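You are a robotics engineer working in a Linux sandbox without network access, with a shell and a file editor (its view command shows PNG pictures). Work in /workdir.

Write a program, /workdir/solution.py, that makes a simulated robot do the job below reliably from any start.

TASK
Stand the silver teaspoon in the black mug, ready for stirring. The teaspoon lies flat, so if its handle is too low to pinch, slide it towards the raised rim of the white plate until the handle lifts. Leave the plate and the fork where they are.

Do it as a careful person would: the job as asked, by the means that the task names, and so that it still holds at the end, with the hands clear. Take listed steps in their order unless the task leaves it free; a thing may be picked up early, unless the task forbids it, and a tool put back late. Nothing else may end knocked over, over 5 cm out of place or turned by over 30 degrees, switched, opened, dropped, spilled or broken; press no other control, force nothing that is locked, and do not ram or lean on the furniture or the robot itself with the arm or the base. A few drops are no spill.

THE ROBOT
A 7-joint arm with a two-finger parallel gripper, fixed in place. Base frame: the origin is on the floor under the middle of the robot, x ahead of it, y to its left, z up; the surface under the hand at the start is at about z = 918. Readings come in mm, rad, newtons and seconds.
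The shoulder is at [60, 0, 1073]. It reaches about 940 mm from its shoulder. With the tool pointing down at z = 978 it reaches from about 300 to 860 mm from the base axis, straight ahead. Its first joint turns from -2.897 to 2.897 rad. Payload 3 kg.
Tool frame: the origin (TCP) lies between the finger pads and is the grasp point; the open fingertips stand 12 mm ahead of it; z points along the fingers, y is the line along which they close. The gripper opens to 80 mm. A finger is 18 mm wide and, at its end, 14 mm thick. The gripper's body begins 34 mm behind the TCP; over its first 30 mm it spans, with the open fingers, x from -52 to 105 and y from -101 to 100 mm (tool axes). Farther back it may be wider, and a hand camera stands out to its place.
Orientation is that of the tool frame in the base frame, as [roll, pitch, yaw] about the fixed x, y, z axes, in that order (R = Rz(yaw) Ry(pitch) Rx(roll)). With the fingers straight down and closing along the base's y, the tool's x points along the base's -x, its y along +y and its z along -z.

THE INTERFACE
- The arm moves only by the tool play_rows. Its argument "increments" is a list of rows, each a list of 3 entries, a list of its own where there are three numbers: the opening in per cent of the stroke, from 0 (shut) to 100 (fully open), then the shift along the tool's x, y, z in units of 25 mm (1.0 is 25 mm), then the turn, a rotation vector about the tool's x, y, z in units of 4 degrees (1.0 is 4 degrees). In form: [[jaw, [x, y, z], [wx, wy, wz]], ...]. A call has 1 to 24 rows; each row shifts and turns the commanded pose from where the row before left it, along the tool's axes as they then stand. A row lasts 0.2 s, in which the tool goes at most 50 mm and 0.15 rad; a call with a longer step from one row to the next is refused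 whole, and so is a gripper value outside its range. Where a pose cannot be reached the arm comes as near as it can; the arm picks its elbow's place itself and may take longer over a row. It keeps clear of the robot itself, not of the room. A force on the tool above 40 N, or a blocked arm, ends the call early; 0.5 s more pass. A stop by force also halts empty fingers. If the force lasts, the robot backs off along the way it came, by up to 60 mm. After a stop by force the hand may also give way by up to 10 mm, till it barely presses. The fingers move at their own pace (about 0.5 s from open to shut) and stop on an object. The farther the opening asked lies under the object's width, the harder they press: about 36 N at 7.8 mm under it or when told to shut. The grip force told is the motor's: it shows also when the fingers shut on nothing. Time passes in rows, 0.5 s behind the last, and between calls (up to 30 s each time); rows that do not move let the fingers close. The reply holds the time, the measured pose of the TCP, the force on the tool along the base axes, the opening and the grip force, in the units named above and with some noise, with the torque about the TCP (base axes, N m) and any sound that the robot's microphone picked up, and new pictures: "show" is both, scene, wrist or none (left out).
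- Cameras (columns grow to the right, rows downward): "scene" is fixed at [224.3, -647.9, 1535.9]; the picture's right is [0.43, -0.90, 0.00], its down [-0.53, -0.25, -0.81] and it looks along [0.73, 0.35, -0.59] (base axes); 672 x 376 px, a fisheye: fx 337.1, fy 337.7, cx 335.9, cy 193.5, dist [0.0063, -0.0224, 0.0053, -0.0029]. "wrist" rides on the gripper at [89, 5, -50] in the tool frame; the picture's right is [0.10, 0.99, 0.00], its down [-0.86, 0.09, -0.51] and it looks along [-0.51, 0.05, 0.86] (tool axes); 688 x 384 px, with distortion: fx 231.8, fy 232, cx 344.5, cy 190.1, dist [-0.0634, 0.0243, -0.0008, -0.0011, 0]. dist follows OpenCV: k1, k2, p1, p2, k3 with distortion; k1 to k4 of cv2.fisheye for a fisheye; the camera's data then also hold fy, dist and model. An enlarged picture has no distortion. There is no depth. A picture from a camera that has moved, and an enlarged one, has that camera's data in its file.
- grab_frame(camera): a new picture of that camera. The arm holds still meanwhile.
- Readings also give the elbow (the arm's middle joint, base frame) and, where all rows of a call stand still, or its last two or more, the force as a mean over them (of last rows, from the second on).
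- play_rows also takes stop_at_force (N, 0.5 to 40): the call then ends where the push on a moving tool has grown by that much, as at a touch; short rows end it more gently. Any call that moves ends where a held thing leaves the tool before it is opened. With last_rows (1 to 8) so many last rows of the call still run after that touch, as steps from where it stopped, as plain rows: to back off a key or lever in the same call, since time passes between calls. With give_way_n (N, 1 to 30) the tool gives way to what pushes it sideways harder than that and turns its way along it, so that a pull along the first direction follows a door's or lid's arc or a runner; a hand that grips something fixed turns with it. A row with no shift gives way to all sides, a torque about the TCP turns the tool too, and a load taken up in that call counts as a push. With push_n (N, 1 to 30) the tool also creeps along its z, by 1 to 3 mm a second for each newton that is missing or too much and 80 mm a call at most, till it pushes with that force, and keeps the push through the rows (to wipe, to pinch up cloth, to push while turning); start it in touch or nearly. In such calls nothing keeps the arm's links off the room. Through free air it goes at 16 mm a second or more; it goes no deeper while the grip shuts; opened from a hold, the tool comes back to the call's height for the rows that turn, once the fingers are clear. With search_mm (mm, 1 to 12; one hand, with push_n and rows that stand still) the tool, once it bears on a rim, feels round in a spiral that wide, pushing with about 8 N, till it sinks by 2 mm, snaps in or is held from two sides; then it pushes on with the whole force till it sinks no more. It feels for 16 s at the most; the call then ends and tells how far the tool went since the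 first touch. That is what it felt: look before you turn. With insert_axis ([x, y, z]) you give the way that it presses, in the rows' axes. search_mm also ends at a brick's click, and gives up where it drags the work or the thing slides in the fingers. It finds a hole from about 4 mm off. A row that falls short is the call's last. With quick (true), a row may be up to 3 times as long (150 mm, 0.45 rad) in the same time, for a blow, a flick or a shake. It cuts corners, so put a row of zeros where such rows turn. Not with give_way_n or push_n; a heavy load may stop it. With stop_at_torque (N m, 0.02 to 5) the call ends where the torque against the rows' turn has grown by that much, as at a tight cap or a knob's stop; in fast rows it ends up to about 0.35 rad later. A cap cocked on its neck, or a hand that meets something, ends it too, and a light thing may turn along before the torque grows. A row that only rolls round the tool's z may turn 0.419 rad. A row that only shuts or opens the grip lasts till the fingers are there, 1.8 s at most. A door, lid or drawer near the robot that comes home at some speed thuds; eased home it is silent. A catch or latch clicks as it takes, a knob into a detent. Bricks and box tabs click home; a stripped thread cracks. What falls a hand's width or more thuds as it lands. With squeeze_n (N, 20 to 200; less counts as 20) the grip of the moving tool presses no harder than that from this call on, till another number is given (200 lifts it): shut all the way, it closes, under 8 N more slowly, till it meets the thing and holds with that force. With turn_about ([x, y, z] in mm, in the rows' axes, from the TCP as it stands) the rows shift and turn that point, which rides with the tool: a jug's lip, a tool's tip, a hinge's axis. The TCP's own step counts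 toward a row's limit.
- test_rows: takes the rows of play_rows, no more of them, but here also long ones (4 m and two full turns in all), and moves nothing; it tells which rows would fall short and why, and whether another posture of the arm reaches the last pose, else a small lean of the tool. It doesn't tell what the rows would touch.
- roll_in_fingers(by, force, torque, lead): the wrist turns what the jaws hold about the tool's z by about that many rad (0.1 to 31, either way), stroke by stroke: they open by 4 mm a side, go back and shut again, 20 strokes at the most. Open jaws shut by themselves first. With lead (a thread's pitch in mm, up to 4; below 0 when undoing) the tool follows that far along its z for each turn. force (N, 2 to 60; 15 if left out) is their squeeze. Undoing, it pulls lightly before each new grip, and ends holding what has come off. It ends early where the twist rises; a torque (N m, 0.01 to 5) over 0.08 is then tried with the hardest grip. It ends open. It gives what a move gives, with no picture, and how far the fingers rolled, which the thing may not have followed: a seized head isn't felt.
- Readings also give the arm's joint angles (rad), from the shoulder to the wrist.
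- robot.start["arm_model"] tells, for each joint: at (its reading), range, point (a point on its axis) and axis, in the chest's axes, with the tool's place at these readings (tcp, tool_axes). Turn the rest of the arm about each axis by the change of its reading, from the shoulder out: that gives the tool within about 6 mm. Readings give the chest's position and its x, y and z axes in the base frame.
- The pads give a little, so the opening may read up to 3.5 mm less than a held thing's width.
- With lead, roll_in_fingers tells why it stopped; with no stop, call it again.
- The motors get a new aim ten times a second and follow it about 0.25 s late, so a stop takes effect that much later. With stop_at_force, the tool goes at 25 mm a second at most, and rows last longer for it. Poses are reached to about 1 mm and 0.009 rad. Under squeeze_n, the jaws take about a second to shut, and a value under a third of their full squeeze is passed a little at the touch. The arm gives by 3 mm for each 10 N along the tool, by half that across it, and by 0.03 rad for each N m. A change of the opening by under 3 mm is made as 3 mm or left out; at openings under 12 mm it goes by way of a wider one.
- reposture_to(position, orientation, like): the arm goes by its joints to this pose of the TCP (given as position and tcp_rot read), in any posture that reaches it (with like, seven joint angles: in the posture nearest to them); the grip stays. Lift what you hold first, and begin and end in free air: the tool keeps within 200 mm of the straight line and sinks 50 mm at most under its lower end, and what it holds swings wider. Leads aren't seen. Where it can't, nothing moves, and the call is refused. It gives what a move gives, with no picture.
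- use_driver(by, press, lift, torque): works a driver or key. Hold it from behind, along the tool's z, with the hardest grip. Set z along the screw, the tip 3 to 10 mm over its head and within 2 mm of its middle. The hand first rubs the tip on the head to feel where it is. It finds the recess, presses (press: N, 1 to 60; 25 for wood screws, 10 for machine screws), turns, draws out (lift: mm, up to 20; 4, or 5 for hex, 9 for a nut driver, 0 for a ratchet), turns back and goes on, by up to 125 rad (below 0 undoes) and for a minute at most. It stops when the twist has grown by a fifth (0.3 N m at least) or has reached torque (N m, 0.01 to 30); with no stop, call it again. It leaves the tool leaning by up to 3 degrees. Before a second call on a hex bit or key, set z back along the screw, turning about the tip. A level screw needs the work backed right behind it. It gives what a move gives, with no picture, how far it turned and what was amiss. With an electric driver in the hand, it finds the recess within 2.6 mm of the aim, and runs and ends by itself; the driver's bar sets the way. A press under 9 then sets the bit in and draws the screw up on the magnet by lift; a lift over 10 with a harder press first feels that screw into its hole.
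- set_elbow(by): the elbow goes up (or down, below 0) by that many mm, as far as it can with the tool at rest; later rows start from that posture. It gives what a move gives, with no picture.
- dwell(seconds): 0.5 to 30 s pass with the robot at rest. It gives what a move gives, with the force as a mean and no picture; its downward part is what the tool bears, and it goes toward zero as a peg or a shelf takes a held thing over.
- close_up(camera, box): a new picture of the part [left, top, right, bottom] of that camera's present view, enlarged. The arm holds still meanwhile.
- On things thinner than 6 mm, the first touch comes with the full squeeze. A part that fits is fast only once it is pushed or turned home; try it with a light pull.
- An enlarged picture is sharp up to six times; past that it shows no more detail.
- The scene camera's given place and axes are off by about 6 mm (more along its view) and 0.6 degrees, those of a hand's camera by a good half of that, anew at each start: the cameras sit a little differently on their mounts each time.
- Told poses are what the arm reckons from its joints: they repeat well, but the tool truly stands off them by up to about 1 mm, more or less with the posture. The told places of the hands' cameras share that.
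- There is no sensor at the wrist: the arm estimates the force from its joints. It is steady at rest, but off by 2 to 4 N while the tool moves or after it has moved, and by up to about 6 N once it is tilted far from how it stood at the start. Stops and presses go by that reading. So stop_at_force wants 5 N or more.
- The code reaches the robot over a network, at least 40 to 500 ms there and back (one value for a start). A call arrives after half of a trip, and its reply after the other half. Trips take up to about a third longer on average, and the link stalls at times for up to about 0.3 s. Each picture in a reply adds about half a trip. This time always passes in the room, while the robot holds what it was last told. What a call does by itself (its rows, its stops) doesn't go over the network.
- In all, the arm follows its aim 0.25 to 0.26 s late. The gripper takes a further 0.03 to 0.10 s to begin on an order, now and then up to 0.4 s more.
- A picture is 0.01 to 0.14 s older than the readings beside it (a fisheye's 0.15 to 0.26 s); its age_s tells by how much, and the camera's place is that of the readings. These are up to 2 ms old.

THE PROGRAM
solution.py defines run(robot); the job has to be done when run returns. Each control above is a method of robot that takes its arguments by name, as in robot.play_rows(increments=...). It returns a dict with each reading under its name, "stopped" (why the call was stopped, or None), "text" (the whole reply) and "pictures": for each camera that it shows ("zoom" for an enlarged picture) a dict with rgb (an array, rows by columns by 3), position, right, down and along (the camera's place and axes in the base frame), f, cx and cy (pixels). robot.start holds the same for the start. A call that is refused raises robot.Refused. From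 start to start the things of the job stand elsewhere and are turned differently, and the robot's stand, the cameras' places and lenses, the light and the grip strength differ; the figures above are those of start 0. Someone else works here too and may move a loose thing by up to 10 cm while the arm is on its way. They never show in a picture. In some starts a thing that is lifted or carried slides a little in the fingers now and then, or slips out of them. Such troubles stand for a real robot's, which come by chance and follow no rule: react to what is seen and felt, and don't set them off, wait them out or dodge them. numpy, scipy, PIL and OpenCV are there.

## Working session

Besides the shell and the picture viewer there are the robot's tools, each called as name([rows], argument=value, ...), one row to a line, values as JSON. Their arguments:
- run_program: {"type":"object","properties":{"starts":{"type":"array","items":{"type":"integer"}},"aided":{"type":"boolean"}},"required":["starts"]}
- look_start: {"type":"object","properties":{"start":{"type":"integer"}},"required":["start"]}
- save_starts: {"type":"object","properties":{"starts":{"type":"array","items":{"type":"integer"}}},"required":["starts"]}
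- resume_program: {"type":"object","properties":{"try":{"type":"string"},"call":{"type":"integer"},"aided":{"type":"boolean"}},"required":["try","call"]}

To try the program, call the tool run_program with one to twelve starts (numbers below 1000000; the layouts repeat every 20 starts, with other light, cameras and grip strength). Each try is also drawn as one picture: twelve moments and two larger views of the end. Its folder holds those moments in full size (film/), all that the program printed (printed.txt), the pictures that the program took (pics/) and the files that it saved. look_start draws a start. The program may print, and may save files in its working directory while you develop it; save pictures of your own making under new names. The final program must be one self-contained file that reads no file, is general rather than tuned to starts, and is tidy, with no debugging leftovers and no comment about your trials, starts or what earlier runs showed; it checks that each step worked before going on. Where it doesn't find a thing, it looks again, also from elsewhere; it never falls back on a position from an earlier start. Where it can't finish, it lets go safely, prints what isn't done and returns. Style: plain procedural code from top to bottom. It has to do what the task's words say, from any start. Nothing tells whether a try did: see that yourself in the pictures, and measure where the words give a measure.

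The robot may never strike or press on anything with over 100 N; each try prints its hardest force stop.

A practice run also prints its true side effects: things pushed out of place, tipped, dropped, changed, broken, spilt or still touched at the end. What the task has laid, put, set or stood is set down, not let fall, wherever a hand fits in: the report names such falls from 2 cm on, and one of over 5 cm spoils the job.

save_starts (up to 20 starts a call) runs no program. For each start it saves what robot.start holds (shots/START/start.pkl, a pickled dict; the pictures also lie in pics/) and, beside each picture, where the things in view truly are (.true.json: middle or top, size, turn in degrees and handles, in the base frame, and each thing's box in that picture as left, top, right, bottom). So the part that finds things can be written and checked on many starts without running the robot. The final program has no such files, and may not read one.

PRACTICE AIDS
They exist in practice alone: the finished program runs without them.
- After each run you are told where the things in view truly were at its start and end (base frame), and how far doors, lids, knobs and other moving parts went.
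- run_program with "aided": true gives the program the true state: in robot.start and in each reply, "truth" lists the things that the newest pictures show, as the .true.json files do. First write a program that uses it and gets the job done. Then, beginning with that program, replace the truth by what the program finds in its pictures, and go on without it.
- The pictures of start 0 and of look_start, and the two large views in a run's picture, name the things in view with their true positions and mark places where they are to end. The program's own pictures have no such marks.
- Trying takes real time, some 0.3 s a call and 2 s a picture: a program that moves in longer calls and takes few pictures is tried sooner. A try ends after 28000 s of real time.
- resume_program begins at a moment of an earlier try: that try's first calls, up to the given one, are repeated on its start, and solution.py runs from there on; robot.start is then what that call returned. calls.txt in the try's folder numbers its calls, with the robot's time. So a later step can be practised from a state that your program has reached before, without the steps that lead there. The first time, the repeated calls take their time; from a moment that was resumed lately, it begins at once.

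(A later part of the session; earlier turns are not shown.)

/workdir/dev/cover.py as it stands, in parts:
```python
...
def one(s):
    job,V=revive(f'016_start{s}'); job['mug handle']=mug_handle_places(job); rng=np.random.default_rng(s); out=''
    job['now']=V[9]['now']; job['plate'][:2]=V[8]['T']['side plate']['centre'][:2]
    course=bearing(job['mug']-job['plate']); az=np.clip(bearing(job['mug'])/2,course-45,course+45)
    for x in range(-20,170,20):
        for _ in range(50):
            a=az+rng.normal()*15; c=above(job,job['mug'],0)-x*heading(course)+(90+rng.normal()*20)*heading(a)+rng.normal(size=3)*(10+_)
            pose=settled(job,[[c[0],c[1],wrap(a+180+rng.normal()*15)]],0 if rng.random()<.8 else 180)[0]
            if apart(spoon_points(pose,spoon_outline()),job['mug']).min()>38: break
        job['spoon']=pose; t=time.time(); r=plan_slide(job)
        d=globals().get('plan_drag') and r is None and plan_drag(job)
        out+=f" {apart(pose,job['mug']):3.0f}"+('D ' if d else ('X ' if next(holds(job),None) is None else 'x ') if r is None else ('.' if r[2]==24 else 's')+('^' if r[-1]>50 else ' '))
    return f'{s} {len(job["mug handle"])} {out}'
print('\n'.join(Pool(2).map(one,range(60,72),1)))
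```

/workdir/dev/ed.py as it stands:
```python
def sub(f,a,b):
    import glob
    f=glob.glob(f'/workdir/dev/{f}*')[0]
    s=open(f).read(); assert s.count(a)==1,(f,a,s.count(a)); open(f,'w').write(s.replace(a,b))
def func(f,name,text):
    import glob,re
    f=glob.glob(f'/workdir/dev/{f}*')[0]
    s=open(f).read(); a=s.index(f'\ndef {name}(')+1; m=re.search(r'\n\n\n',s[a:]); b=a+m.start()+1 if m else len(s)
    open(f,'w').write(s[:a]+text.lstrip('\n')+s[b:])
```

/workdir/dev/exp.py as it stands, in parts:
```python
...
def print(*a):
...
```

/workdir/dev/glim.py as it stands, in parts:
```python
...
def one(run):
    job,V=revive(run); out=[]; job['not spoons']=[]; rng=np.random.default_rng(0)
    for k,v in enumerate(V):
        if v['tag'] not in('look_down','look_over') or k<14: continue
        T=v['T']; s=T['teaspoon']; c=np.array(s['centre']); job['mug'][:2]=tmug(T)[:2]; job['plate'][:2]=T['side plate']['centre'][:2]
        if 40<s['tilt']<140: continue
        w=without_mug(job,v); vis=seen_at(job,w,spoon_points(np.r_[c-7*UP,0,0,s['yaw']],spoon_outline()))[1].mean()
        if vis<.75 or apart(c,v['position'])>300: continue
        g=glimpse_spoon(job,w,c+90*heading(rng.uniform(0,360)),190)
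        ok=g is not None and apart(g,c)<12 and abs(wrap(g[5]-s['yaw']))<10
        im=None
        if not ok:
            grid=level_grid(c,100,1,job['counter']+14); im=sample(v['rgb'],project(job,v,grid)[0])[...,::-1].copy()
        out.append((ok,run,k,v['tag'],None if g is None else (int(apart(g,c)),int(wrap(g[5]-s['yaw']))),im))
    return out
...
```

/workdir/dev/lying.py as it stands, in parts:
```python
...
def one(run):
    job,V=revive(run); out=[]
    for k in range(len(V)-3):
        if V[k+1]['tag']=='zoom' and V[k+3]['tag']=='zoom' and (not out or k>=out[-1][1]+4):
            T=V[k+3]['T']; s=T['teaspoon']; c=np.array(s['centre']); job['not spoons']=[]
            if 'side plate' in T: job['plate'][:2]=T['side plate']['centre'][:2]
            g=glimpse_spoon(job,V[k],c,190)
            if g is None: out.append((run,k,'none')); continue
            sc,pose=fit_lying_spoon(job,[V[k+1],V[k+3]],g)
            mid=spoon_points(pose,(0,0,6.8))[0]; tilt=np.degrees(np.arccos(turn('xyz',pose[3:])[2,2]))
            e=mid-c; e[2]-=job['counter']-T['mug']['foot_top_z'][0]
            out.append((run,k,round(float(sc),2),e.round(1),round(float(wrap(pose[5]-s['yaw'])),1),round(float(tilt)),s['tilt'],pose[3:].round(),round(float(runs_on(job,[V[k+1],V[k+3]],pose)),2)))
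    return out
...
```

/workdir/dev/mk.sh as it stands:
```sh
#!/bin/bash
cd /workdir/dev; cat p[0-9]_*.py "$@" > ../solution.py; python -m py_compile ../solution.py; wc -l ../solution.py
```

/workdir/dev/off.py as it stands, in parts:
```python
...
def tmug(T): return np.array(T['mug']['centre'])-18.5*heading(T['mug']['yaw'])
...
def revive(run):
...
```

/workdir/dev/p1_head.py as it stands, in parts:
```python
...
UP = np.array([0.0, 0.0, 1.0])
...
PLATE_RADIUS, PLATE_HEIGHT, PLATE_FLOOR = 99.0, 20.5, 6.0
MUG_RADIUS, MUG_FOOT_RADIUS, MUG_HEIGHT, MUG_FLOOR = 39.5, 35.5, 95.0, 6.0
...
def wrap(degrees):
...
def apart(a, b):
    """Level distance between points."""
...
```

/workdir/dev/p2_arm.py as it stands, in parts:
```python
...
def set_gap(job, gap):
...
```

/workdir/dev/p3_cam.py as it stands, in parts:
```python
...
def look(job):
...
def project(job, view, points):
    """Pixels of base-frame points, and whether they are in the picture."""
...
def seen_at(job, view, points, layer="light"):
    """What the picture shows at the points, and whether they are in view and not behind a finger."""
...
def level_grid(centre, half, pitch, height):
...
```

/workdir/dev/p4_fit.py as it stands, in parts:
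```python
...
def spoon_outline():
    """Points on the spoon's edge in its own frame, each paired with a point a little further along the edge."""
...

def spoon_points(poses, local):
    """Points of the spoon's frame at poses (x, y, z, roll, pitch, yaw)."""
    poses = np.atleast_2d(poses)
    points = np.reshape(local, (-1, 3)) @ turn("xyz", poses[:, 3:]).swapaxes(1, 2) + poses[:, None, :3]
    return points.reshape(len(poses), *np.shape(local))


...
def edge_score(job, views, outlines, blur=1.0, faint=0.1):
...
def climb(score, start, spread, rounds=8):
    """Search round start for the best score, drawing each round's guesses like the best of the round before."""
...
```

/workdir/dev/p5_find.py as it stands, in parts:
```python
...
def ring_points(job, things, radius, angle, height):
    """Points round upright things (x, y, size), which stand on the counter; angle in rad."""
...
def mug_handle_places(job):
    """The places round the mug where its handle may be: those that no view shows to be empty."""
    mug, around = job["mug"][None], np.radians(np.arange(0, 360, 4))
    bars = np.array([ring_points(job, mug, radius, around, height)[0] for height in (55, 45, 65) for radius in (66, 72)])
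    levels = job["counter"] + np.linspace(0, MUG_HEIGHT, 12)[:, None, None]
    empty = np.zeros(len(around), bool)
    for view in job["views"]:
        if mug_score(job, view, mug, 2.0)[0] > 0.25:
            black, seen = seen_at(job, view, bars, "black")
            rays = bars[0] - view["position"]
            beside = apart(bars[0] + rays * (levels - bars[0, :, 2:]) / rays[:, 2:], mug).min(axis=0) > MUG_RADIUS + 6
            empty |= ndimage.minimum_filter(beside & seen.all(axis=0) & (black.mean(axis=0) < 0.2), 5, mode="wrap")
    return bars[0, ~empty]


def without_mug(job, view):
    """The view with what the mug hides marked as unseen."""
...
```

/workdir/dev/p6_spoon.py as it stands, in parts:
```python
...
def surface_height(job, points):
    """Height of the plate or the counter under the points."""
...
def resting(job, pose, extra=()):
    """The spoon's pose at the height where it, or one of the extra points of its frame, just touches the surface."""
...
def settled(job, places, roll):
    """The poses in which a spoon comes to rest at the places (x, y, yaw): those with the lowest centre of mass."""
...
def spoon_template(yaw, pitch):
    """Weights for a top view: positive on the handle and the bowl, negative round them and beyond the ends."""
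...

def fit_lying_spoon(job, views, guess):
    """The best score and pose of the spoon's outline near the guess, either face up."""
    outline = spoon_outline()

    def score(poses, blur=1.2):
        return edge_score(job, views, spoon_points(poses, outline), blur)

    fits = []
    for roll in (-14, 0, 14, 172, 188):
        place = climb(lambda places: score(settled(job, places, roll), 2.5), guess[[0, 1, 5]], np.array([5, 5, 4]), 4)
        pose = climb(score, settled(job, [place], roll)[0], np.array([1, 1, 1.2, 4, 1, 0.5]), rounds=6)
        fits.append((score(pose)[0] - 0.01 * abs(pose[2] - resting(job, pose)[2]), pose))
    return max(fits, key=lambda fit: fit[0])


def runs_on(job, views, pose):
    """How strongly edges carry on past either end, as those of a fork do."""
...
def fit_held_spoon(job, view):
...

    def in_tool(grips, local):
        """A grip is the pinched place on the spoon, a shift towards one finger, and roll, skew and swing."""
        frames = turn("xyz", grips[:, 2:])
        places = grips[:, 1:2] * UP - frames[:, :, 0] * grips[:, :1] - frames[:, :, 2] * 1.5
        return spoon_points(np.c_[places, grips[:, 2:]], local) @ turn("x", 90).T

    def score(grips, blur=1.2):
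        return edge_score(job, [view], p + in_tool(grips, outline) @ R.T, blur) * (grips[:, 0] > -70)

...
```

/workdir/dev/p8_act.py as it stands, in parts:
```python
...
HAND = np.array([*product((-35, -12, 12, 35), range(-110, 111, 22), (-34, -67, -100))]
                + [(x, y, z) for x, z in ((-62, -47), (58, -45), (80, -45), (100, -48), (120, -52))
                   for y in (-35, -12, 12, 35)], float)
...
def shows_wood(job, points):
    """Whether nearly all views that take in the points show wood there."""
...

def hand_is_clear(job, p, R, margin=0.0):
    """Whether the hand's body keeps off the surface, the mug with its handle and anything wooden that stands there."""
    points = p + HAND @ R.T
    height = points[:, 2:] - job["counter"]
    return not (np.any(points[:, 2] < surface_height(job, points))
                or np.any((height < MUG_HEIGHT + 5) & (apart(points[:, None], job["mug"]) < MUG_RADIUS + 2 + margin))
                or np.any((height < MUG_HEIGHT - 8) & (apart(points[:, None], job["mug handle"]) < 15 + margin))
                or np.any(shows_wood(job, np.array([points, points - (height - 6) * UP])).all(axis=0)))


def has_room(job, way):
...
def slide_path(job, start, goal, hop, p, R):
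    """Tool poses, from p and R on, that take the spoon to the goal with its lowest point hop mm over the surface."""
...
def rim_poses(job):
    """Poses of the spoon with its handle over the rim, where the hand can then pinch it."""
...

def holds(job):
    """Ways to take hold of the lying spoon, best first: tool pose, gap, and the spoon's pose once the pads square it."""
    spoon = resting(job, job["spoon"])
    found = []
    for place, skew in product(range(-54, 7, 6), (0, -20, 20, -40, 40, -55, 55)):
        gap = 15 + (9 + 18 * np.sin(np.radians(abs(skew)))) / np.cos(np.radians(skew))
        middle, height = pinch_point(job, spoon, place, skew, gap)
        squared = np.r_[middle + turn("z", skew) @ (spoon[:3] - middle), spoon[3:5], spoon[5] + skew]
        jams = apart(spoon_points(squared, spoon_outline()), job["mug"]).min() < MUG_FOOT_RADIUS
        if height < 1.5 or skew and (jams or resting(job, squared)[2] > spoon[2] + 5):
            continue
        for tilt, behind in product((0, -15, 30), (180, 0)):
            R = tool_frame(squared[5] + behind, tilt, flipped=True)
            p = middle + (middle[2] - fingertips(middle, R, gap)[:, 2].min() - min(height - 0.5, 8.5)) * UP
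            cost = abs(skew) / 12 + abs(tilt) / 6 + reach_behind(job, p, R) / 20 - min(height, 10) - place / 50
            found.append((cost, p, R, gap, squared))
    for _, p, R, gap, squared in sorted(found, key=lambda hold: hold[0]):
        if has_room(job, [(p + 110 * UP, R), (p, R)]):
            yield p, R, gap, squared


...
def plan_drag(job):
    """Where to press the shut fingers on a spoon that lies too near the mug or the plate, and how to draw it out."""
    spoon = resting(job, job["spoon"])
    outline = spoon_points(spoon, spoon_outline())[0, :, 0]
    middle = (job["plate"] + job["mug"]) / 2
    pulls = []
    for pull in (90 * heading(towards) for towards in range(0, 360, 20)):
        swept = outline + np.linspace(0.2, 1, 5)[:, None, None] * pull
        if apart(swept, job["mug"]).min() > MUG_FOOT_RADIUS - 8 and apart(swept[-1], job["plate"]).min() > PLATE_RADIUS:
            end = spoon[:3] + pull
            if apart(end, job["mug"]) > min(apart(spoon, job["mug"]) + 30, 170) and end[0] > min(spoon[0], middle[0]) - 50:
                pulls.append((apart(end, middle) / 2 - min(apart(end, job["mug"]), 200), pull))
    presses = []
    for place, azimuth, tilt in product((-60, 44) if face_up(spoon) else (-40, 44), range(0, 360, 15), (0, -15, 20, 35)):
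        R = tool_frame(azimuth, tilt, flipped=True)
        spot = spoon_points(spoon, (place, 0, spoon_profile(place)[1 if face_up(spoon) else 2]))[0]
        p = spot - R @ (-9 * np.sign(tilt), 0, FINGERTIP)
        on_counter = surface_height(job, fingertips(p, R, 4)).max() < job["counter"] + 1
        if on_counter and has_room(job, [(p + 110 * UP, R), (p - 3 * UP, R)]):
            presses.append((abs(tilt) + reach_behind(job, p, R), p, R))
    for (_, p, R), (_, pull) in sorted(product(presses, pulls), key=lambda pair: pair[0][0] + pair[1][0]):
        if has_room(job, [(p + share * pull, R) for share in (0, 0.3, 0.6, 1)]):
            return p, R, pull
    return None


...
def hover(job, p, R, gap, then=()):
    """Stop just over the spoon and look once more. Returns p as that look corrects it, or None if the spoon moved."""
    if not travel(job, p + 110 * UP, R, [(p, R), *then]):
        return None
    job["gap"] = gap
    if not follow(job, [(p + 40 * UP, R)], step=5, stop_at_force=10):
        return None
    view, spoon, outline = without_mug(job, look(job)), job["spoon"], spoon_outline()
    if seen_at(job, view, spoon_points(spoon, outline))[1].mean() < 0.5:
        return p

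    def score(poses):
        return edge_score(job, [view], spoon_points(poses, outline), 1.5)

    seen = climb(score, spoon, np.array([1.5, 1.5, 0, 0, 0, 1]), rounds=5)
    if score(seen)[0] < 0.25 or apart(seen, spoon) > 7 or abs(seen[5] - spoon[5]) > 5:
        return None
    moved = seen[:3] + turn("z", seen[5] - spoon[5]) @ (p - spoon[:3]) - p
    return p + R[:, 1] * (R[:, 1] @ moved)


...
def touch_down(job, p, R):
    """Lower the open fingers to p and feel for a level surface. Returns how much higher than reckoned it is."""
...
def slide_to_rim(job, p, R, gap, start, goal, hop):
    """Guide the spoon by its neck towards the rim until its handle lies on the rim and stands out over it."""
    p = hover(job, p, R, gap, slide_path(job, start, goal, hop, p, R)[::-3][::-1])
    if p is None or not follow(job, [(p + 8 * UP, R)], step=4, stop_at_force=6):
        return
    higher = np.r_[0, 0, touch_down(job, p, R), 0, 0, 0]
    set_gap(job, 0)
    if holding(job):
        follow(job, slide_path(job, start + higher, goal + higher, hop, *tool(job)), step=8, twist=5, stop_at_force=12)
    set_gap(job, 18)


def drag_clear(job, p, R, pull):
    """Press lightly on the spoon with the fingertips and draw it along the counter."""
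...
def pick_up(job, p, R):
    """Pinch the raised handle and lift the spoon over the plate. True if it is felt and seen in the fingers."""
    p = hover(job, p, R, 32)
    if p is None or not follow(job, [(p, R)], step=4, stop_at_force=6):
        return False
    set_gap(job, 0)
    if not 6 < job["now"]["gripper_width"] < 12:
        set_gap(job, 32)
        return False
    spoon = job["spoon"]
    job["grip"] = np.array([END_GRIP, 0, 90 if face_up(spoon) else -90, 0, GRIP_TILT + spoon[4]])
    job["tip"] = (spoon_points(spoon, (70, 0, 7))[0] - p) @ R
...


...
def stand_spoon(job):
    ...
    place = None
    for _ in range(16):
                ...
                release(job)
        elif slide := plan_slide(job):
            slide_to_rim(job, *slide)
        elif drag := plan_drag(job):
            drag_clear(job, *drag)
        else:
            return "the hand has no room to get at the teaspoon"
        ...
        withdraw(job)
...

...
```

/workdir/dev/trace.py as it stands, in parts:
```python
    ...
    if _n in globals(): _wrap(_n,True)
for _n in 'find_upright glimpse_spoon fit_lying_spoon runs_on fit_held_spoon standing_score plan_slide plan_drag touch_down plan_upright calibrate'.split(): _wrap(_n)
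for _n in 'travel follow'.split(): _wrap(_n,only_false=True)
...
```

View /tmp/a.png

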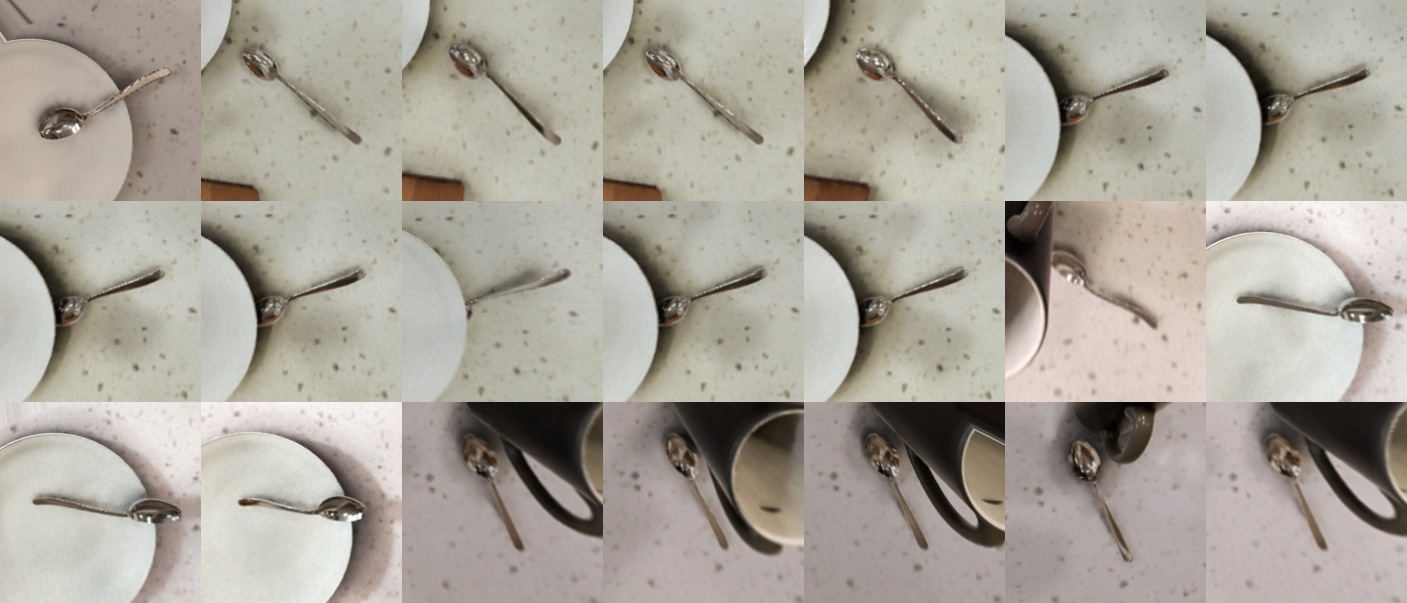

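```bash
cd /workdir; cat > dev/t2.py <<'E'
exec(open('/workdir/dev/off.py').read())
job,V=revive('018_start71')
for k,v in enumerate(V[19:34]): print(k+19,v['tag'],v['now']['time_s'],v['T']['mug']['centre'],v['T']['mug']['yaw'],v['now']['position'])
E
python dev/t2.py
```

```text
19 look_over 99.0 [420.0, 527.0, 963.0] -4.0 [454.2, 433.1, 1074.9]
20 look_over 102.0 [420.0, 527.0, 963.0] -4.0 [507.5, 549.5, 1075.1]
21 zoom 102.0 [420.0, 527.0, 963.0] -4.0 [507.5, 549.5, 1075.1]
22 look_over 105.0 [420.0, 527.0, 963.0] -4.0 [500.1, 454.9, 1074.5]
23 zoom 105.0 [420.0, 527.0, 963.0] -4.0 [500.1, 454.9, 1074.5]
24 look_down 111.2 [420.0, 527.0, 963.0] -4.0 [402.1, 421.9, 1074.9]
25 look_down 113.7 [420.0, 527.0, 963.0] -4.0 [464.0, 476.6, 1074.2]
26 zoom 113.7 [420.0, 527.0, 963.0] -4.0 [464.0, 476.6, 1074.2]
27 look_down 117.8 [420.0, 527.0, 963.0] -4.0 [452.0, 527.5, 1074.9]
28 zoom 117.8 [420.0, 527.0, 963.0] -4.0 [452.0, 527.5, 1074.9]
29 hover 127.9 [420.0, 527.0, 963.0] -4.0 [512.7, 524.0, 969.7]
30 look_down 173.3 [416.0, 573.0, 963.0] 62.0 [424.1, 11.5, 1075.4]
31 zoom 173.3 [416.0, 573.0, 963.0] 62.0 [424.1, 11.5, 1075.4]
32 look_down 177.9 [416.0, 573.0, 963.0] 62.0 [425.2, 69.7, 1075.3]
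33 zoom 177.9 [416.0, 573.0, 963.0] 62.0 [425.2, 69.7, 1075.3]
```

```bash
cd /workdir; cat > dev/t.py <<'E'
exec(open('/workdir/dev/ed.py').read())
func('p6','glimpse_spoon','''
def spoon_score(job, views, poses, blur=1.2):
    return edge_score(job, views, spoon_points(poses, OUTLINE), blur)


def settle_on_edges(job, views, place, roll, blur):
    """The resting pose near the place (x, y, yaw) whose outline suits the views best."""
    place = climb(lambda places: spoon_score(job, views, settled(job, places, roll), blur), place, (5, 5, 4), rounds=4)
    return settled(job, [place], roll)[0]


def glimpse_spoon(job, view, near, reach):
    """The pose of what looks most like a lying spoon within reach of near, or None."""
    pitch = 2.0
    grid = level_grid(near, reach + 100, pitch, job["counter"])
    grid[..., 2] += np.interp(apart(grid, job["plate"]) / PLATE_RADIUS, [0.5, 1.0, 1.3, 1.8], [14, 22, 20, 7])
    light, seen = seen_at(job, view, grid)
    light = cv2.morphologyEx(light, cv2.MORPH_OPEN, np.ones((3, 3)))        # takes out the glints
    slender = cv2.morphologyEx(light, cv2.MORPH_BLACKHAT, cv2.getStructuringElement(cv2.MORPH_ELLIPSE, (21, 21)))
    dark = np.where(seen, np.clip((slender - 0.12) / 0.25, 0, 1), np.float32(0.3))
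    allowed = apart(grid, near) < reach
    for other in job["not spoons"]:
        allowed &= apart(grid, other) > 30
    peaks = []
    for yaw in range(-180, 180, 4):
        fit = cv2.filter2D(dark, -1, spoon_template(yaw, pitch)) * allowed - 0.1 * apart(grid, near) / reach
        peaks.append((fit.max(), *grid[np.unravel_index(fit.argmax(), fit.shape)][:2], yaw))
    peaks = np.array(peaks)
    peaks = peaks[(peaks[:, 0] == ndimage.maximum_filter(peaks[:, 0], 11, mode="wrap")) & (peaks[:, 0] > 0.15)]
    best, found = 0.3, None
    for peak, roll in product(peaks[np.argsort(-peaks[:, 0])[:3]], (0, 180)):
        pose = settle_on_edges(job, [view], peak[1:], roll, 1.2)
        score = spoon_score(job, [view], pose, 0.9)[0] + 0.3 * peak[0] - max(runs_on(job, [view], pose) - 0.2, 0)
        if score > best:
            best, found = score, pose
    return found
''')
func('p6','fit_lying_spoon','''
def fit_lying_spoon(job, views, guess):
    """The best score and pose of the spoon's outline near the guess, either face up."""
    fits = []
    for roll in (-14, 0, 14, 172, 188):
        pose = settle_on_edges(job, views, guess[[0, 1, 5]], roll, 2.5)
        pose = climb(lambda poses: spoon_score(job, views, poses), pose, (1, 1, 1.2, 4, 1, 0.5), rounds=6)
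        fits.append((spoon_score(job, views, pose)[0] - 0.01 * abs(pose[2] - resting(job, pose)[2]), pose))
    return max(fits, key=lambda fit: fit[0])
''')
sub('p4','''def spoon_points(''','''OUTLINE = spoon_outline()


def spoon_points(''')
sub('p6','''    outline = spoon_outline()

    def in_tool''','''
    def in_tool''')
sub('p6','in_tool(grips, outline)','in_tool(grips, OUTLINE)')
sub('p8','''    view, spoon, outline = without_mug(job, look(job)), job["spoon"], spoon_outline()
    if seen_at(job, view, spoon_points(spoon, outline))[1].mean() < 0.5:
        return p

    def score(poses):
        return edge_score(job, [view], spoon_points(poses, outline), 1.5)

    seen = climb(score, spoon, np.array([1.5, 1.5, 0, 0, 0, 1]), rounds=5)
    if score(seen)[0] < 0.25 or''','''    view, spoon = without_mug(job, look(job)), job["spoon"]
    if seen_at(job, view, spoon_points(spoon, OUTLINE))[1].mean() < 0.5:
        return p
    seen = climb(lambda poses: spoon_score(job, [view], poses, 1.5), spoon, (1.5, 1.5, 0, 0, 0, 1), rounds=5)
    if spoon_score(job, [view], seen, 1.5)[0] < 0.25 or''')
sub('p8','spoon_points(spoon, spoon_outline())[0, :, 0]','spoon_points(spoon, OUTLINE[:, 0])[0]')
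sub('p8','''        jams = apart(spoon_points(squared, spoon_outline()), job["mug"]).min() < MUG_FOOT_RADIUS
        if height < 1.5 or skew and (jams or resting(job, squared)[2] > spoon[2] + 5):
''','''        swing = spoon_points(np.linspace(spoon, squared, 5), OUTLINE[:, 0])
        if height < 1.5 or meets_mug(job, swing, 5) or resting(job, squared)[2] > spoon[2] + 5:
''')
func('p8','hand_is_clear','''
def meets_mug(job, points, margin=0.0):
    """Whether any of the points is in the mug, or in or under a place where its handle may be."""
    points = np.reshape(points, (-1, 1, 3))
    height = points[..., 2] - job["counter"]
    return (np.any((height < MUG_HEIGHT + 5) & (apart(points, job["mug"]) < MUG_RADIUS + 3 + margin))
            or np.any((height < MUG_HEIGHT - 5) & (apart(points, job["mug handle"]) < 18 + margin)))


def hand_is_clear(job, p, R, margin=0.0):
    """Whether the hand's body keeps off the surface, the mug and anything wooden that stands on the counter."""
    points = p + HAND @ R.T
    feet = points * [1, 1, 0] + (job["counter"] + 6) * UP
    return not (np.any(points[:, 2] < surface_height(job, points)) or meets_mug(job, points, margin)
                or shows_wood(job, np.array([points, feet])).all(axis=0).any())
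''')
sub('p5','    return bars[0, ~empty]','    return ring_points(job, mug, 62, around[~empty], 55)[0]')
func('p8','plan_slide','''
def plan_slide(job, skews):
    """A hold, a goal on the rim that turns the spoon little, and how high to hop on the way there; or None."""
    goals = rim_poses(job)
    hops = (0 if apart(job["spoon"], job["plate"]) < 20 else 12, MUG_HEIGHT + 10)
    plans = []
    for rank, (p, R, gap, start) in enumerate(islice(holds(job, skews), 12)):
        nearest = sorted(goals, key=lambda goal: abs(wrap(goal[5] - start[5])))
        for goal, hop in product(nearest[::6], hops):
            plans.append((rank + abs(wrap(goal[5] - start[5])) / 20 + hop / 20, p, R, gap, start, goal, hop))
    for _, p, R, gap, start, goal, hop in sorted(plans, key=lambda plan: plan[0]):
        way = slide_path(job, start, goal, hop, p, R)
        held = (spoon_points(start, OUTLINE[:, 0])[0] - p) @ R
        if meets_mug(job, [at + held @ frame.T for at, frame in way], 3):
            continue
        if has_room(job, [(p + 110 * UP, R), (p, R), *way[::-3][::-1]]):
            return p, R, gap, start, goal, hop
    return None
''')
sub('p8','def holds(job):','def holds(job, skews):')
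sub('p8','(0, -20, 20, -40, 40, -55, 55)):','skews):')
sub('p8','''        elif slide := plan_slide(job):
            slide_to_rim(job, *slide)
        elif drag := plan_drag(job):
            drag_clear(job, *drag)
''','''        elif slide := plan_slide(job, skews=(0, -15, 15)):
            slide_to_rim(job, *slide)
        elif drag := plan_drag(job):
            drag_clear(job, *drag)
        elif slide := plan_slide(job, skews=(-28, 28, -40, 40, -55, 55)):
            slide_to_rim(job, *slide)
''')
sub('p8','''touch_down(job, p, R), 0, 0, 0]
    set_gap(job, 0)''','''touch_down(job, p, R), 0, 0, 0]
    for narrower in np.arange(gap - 12, 12, -4):        # pads that stand askew swing the spoon round gently
        set_gap(job, narrower)
    set_gap(job, 0)''')
sub('cover',"r=plan_slide(job)","r=plan_slide(job,(0,-15,15))")
sub('cover',"and plan_drag(job)\n","and plan_drag(job)\n        if r is None and not d: r=plan_slide(job,(-28,28,-40,40,-55,55))\n")
sub('cover',"holds(job)","holds(job,(0,-15,15,-40,40))")
E
python dev/t.py; time python dev/glim.py '01[5689]*' '020*'
```

```text
194 17 [('016_start61', 21, 'look_down', (190, 36)), ('016_start61', 30, 'look_down', (11, -11)), ('016_start61', 32, 'look_down', (17, -9)), ('016_start61', 34, 'look_down', (16, -9)), ('016_start61', 36, 'look_down', (6, -14)), ('016_start61', 39, 'look_down', (13, -15)), ('016_start61', 41, 'look_down', (16, -9)), ('016_start61', 43, 'look_down', (18, -10)), ('016_start61', 45, 'look_down', (8, -14)), ('016_start61', 47, 'look_down', (22, -14)), ('016_start61', 54, 'look_down', (3, -11)), ('016_start61', 55, 'look_down', (16, -9)), ('016_start61', 57, 'look_down', (4, -13)), ('016_start61', 59, 'look_down', (22, 0)), ('016_start61', 60, 'look_down', (18, -8)), ('016_start61', 62, 'look_down',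 (12, -12)), ('020_start65', 47, 'look_down', (13, -1))]
real	1m9.821s
user	2m15.916s
sys	0m1.450s
```

```bash
cd /workdir; cat > dev/t.py <<'E'
exec(open('/workdir/dev/ed.py').read())
func('p6','fit_lying_spoon','''
def fit_lying_spoon(job, views, guess):
    """The best score and pose of the spoon's outline near the guess: either face up, on the rim or tucked under it."""
    scenes = [job]
    if PLATE_RADIUS < apart(guess, job["plate"]) < PLATE_RADIUS + 90:
        scenes.append({**job, "plate": job["plate"] * [1, 1, 0.7]})
    fits = []
    for scene, roll in product(scenes, (-14, 0, 14, 172, 188)):
        pose = settle_on_edges(scene, views, guess[[0, 1, 5]], roll, 2.5)
        pose = climb(lambda poses: spoon_score(job, views, poses), pose, (1, 1, 1.2, 4, 1, 0.5), rounds=6)
        fits.append((spoon_score(job, views, pose)[0] - 0.01 * abs(pose[2] - resting(scene, pose)[2]), pose))
    return max(fits, key=lambda fit: fit[0])
''')
sub('p8','resting(job, squared)[2] > spoon[2] + 5:','resting(job, squared)[2] > job["spoon"][2] + 7:')
sub('p8','''    spoon = resting(job, job["spoon"])
    outline =''','''    spoon = job["spoon"]
    outline =''')
sub('lying',"            g=glimpse_spoon(job,V[k],c,190)","            job['mug'][:2]=tmug(T)[:2]\n            if 40<s['tilt']<140 or not project(job,V[k+1],c)[1] or not project(job,V[k+3],c)[1] or k<14: continue\n            V[k:k+4]=[without_mug(job,v) for v in V[k:k+4]]\n            g=glimpse_spoon(job,V[k],c,190)")
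E
python dev/t.py; time python dev/lying.py '01[689]*' '020*'; sed -i "s/^_DROPS.*/_DROPS=2; _PHASES=['lift','turn','carry','carry','near','near','near']/" dev/meddle.py; dev/mk.sh trace.py meddle.py
```

```text
016_start61 19 0.51 [-1.5  1.1  1.5] -2.9 174 176 [ 185.    3. -129.] 0.0
016_start61 30 0.45 [ 0.2  4.3 -1.1] 0.4 171 176 [172.   2. -64.] 0.02
016_start61 39 0.41 [ 0.6  4.9 -1.8] 0.0 175 176 [176.   3. -64.] 0.01
016_start61 43 0.43 [ 0.7  4.4 -1.9] -0.6 175 176 [176.   2. -65.] 0.01
016_start61 60 0.44 [ 0.5  4.2 -2.2] 1.0 174 176 [176.   4. -63.] 0.02
016_start65 35 0.26 [ 3.7  3.2 -2.6] -0.8 24 13 [ -24.   -1. -129.] 0.0
016_start65 42 0.18 [-130.2  -57.3   -0.3] 60.0 167 13 [167.   3. -68.] -0.01
016_start65 52 0.33 [-2.   0.2  1.3] -0.9 21 13 [ -21.   -1. -129.] 0.0
016_start71 22 0.39 [-1.1  0.6 -1.4] 1.4 6 13 [  -6.    0. -155.] 0.03
016_start71 32 0.39 [-1.6  0.4 -2. ] 0.6 13 13 [ -13.    1. -155.] 0.05
018_start71 25 0.36 [-1.2  0.6 -3.2] 0.7 12 13 [ -12.    1. -155.] 0.04
019_start64 28 0.49 [ 1.4  0.5 -1.1] -2.3 161 176 [198.   4. 165.] 0.19
69 [ 0.1  0.1 -0.3  0.1] [1.5  2.46 1.9  1.32]
1140 ../solution.py
real	0m45.575s
user	1m27.656s
sys	0m1.189s
```

run_program(starts=[72,73,74,75,76,77,78,79], aided=true)

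```text
start 72: the program ran to its end; ended at 162 s after 85 calls; force stops 0; side effects: none; picture: runs/021_start72/film.png
truly, at the start (base frame, mm): teaspoon middle [555.0, 194.0, 925.0], turned -5.0 degrees; mug middle [520.0, 446.0, 959.0], turned -18.0 degrees; side plate middle [555.0, 194.0, 921.0], turned -5.0 degrees; fork middle [501.0, -87.0, 923.0], turned 50.0 degrees; bamboo stand middle [816.0, -20.0, 1022.0], turned 46.0 degrees
truly, at the end (base frame, mm): teaspoon middle [513.0, 478.0, 986.0], turned -120.0 degrees; mug middle [520.0, 446.0, 959.0], turned -18.0 degrees; side plate middle [555.0, 194.0, 921.0], turned -5.0 degrees; second corner drawer middle [528.0, 377.0, 765.0], slid to 0.0 (shut 0.0, open 380.0)
truly, parts that move: second corner drawer slides from 0 (shut) to 380 (open) mm: 0 at the start, 0 to 0 on the way, 0 at the end
The teaspoon stands in the mug.

start 73: the program ran to its end; ended at 225 s after 118 calls; force stops 0; side effects: none; picture: runs/021_start73/film.png
truly, at the start (base frame, mm): teaspoon middle [432.0, 290.0, 930.0], turned 6.0 degrees; mug middle [306.0, 532.0, 964.0], turned -78.0 degrees; side plate middle [432.0, 290.0, 926.0], turned 6.0 degrees
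truly, at the end (base frame, mm): teaspoon middle [307.0, 569.0, 987.0], turned -107.0 degrees; mug middle [306.0, 532.0, 964.0], turned -78.0 degrees; side plate middle [432.0, 290.0, 926.0], turned 6.0 degrees
truly, parts that move: second corner drawer slides from 0 (shut) to 380 (open) mm: 0 at the start, 0 to 0 on the way, 0 at the end
The teaspoon stands in the mug.

start 74: the program ran to its end; ended at 175 s after 83 calls; force stops 0; side effects: none; picture: runs/021_start74/film.png
truly, at the start (base frame, mm): teaspoon middle [522.0, 177.0, 930.0], turned -4.0 degrees; mug middle [516.0, 488.0, 964.0], turned 126.0 degrees; side plate middle [522.0, 177.0, 927.0], turned -4.0 degrees; bamboo stand middle [763.0, 56.0, 1023.0], turned 34.0 degrees
truly, at the end (base frame, mm): teaspoon middle [543.0, 489.0, 989.0], turned -118.0 degrees; mug middle [516.0, 488.0, 964.0], turned 126.0 degrees; side plate middle [522.0, 177.0, 927.0], turned -4.0 degrees
truly, parts that move: rice cooker lever turns from 0 (shut) to 12 (open) degrees: 0 at the start, 0 to 0 on the way, 0 at the end
The teaspoon stands in the mug.

start 75: the program ran to its end; ended at 333 s after 167 calls; force stops 0; side effects: none; picture: runs/021_start75/film.png
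truly, at the start (base frame, mm): teaspoon middle [489.0, 198.0, 931.0], turned 5.0 degrees; mug middle [568.0, 463.0, 966.0], turned -111.0 degrees; side plate middle [489.0, 198.0, 928.0], turned 5.0 degrees; fork middle [547.0, -4.0, 929.0], turned -3.0 degrees; bamboo stand middle [835.0, 199.0, 1033.0], turned -1.0 degrees
truly, at the end (base frame, mm): teaspoon middle [593.0, 493.0, 990.0], turned -148.0 degrees; mug middle [568.0, 463.0, 966.0], turned -111.0 degrees; side plate middle [489.0, 198.0, 928.0], turned 5.0 degrees
The teaspoon stands in the mug.

start 76: the program ran to its end; ended at 228 s after 118 calls; force stops 0; side effects: none; picture: runs/021_start76/film.png
truly, at the start (base frame, mm): teaspoon middle [495.0, 42.0, 922.0], turned -6.0 degrees; mug middle [518.0, 482.0, 956.0], turned -3.0 degrees; side plate middle [495.0, 42.0, 919.0], turned -6.0 degrees; bamboo stand middle [764.0, -68.0, 1023.0], turned -29.0 degrees; fork middle [504.0, -166.0, 920.0], turned 51.0 degrees
truly, at the end (base frame, mm): teaspoon middle [515.0, 499.0, 979.0], turned -135.0 degrees; mug middle [518.0, 482.0, 956.0], turned -3.0 degrees; side plate middle [495.0, 42.0, 919.0], turned -6.0 degrees
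truly, parts that move: second corner drawer slides from 0 (shut) to 380 (open) mm: 0 at the start, 0 to 0 on the way, 0 at the end; rice cooker lever turns from 0 (shut) to 12 (open) degrees: 0 at the start, 0 to 0 on the way, 0 at the end
The teaspoon stands in the mug.

start 77: the program ran to its end; ended at 390 s after 197 calls; force stops 0; side effects: none; picture: runs/021_start77/film.png
truly, at the start (base frame, mm): teaspoon middle [490.0, 405.0, 919.0], turned 0.0 degrees; mug middle [415.0, 746.0, 953.0], turned -148.0 degrees; side plate middle [490.0, 405.0, 915.0], turned 0.0 degrees
truly, at the end (base frame, mm): teaspoon middle [440.0, 774.0, 975.0], turned -123.0 degrees; mug middle [415.0, 746.0, 953.0], turned -148.0 degrees; side plate middle [490.0, 405.0, 915.0], turned 0.0 degrees
truly, parts that move: second corner drawer slides from 0 (shut) to 380 (open) mm: 0 at the start, 0 to 0 on the way, 0 at the end; rice cooker lever turns from 0 (shut) to 12 (open) degrees: 0 at the start, 0 to 0 on the way, 0 at the end
The teaspoon stands in the mug.

start 78: the program ran to its end; ended at 281 s after 148 calls; force stops 0; side effects: none; picture: runs/021_start78/film.png
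truly, at the start (base frame, mm): teaspoon middle [622.0, 196.0, 922.0], turned -6.0 degrees; mug middle [714.0, 441.0, 957.0], turned 178.0 degrees; side plate middle [622.0, 196.0, 919.0], turned -6.0 degrees; fork middle [569.0, -14.0, 920.0], turned -23.0 degrees; bamboo stand middle [794.0, 58.0, 1020.0], turned -53.0 degrees
truly, at the end (base frame, mm): teaspoon middle [750.0, 452.0, 980.0], turned -149.0 degrees; mug middle [714.0, 441.0, 957.0], turned 178.0 degrees; side plate middle [622.0, 196.0, 919.0], turned -6.0 degrees; second corner drawer middle [546.0, 385.0, 762.0], slid to 0.0 (shut 0.0, open 380.0); rice cooker plug middle [907.0, 531.0, 920.0], turned 117.0 degrees
truly, parts that move: first corner drawer slides from 0 (shut) to 380 (open) mm: 0 at the start, 0 to 0 on the way, 0 at the end; second corner drawer slides from 0 (shut) to 380 (open) mm: 0 at the start, 0 to 0 on the way, 0 at the end; rice cooker lever turns from 0 (shut) to 12 (open) degrees: 0 at the start, 0 to 0 on the way, 0 at the end
The teaspoon stands in the mug.

start 79: the program ran to its end; ended at 279 s after 140 calls; force stops 0; side effects: none; picture: runs/021_start79/film.png
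truly, at the start (base frame, mm): teaspoon middle [607.0, -447.0, 927.0], turned -7.0 degrees; mug middle [718.0, 33.0, 961.0], turned 16.0 degrees; side plate middle [607.0, -447.0, 924.0], turned -7.0 degrees
truly, at the end (base frame, mm): teaspoon middle [769.0, 1.0, 921.0], turned -153.0 degrees; mug middle [718.0, 33.0, 961.0], turned 16.0 degrees; side plate middle [607.0, -447.0, 924.0], turned -7.0 degrees; rice cooker lever middle [874.0, 109.0, 964.0], turned to 0.0 degrees (shut 0.0, open 12.0); rice cooker lid middle [968.0, 127.0, 1059.0], turned -7.0 degrees; rice cooker pot middle [968.0, 127.0, 993.0], turned -7.0 degrees; rice cooker middle [964.0, 126.0, 974.0], turned -79.0 degrees; rice cooker plug middle [1017.0, -112.0, 925.0], turned 99.0 degrees; rice cooker cord middle [1073.0, 5.0, 919.0]; paper towel roll middle [1062.0, 141.0, 1220.0], turned -7.0 degrees
truly, parts that move: rice cooker lever turns from 0 (shut) to 12 (open) degrees: 0 at the start, 0 to 0 on the way, 0 at the end; third corner drawer slides from 0 (shut) to 380 (open) mm: 0 at the start, 0 to 0 on the way, 0 at the end; second corner drawer slides from 0 (shut) to 380 (open) mm: 0 at the start, 0 to 0 on the way, 0 at the end; first corner drawer slides from 0 (shut) to 380 (open) mm: 0 at the start, 0 to 0 on the way, 0 at the end
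The teaspoon is not in the mug: the hand has no room to get at the teaspoon.
```

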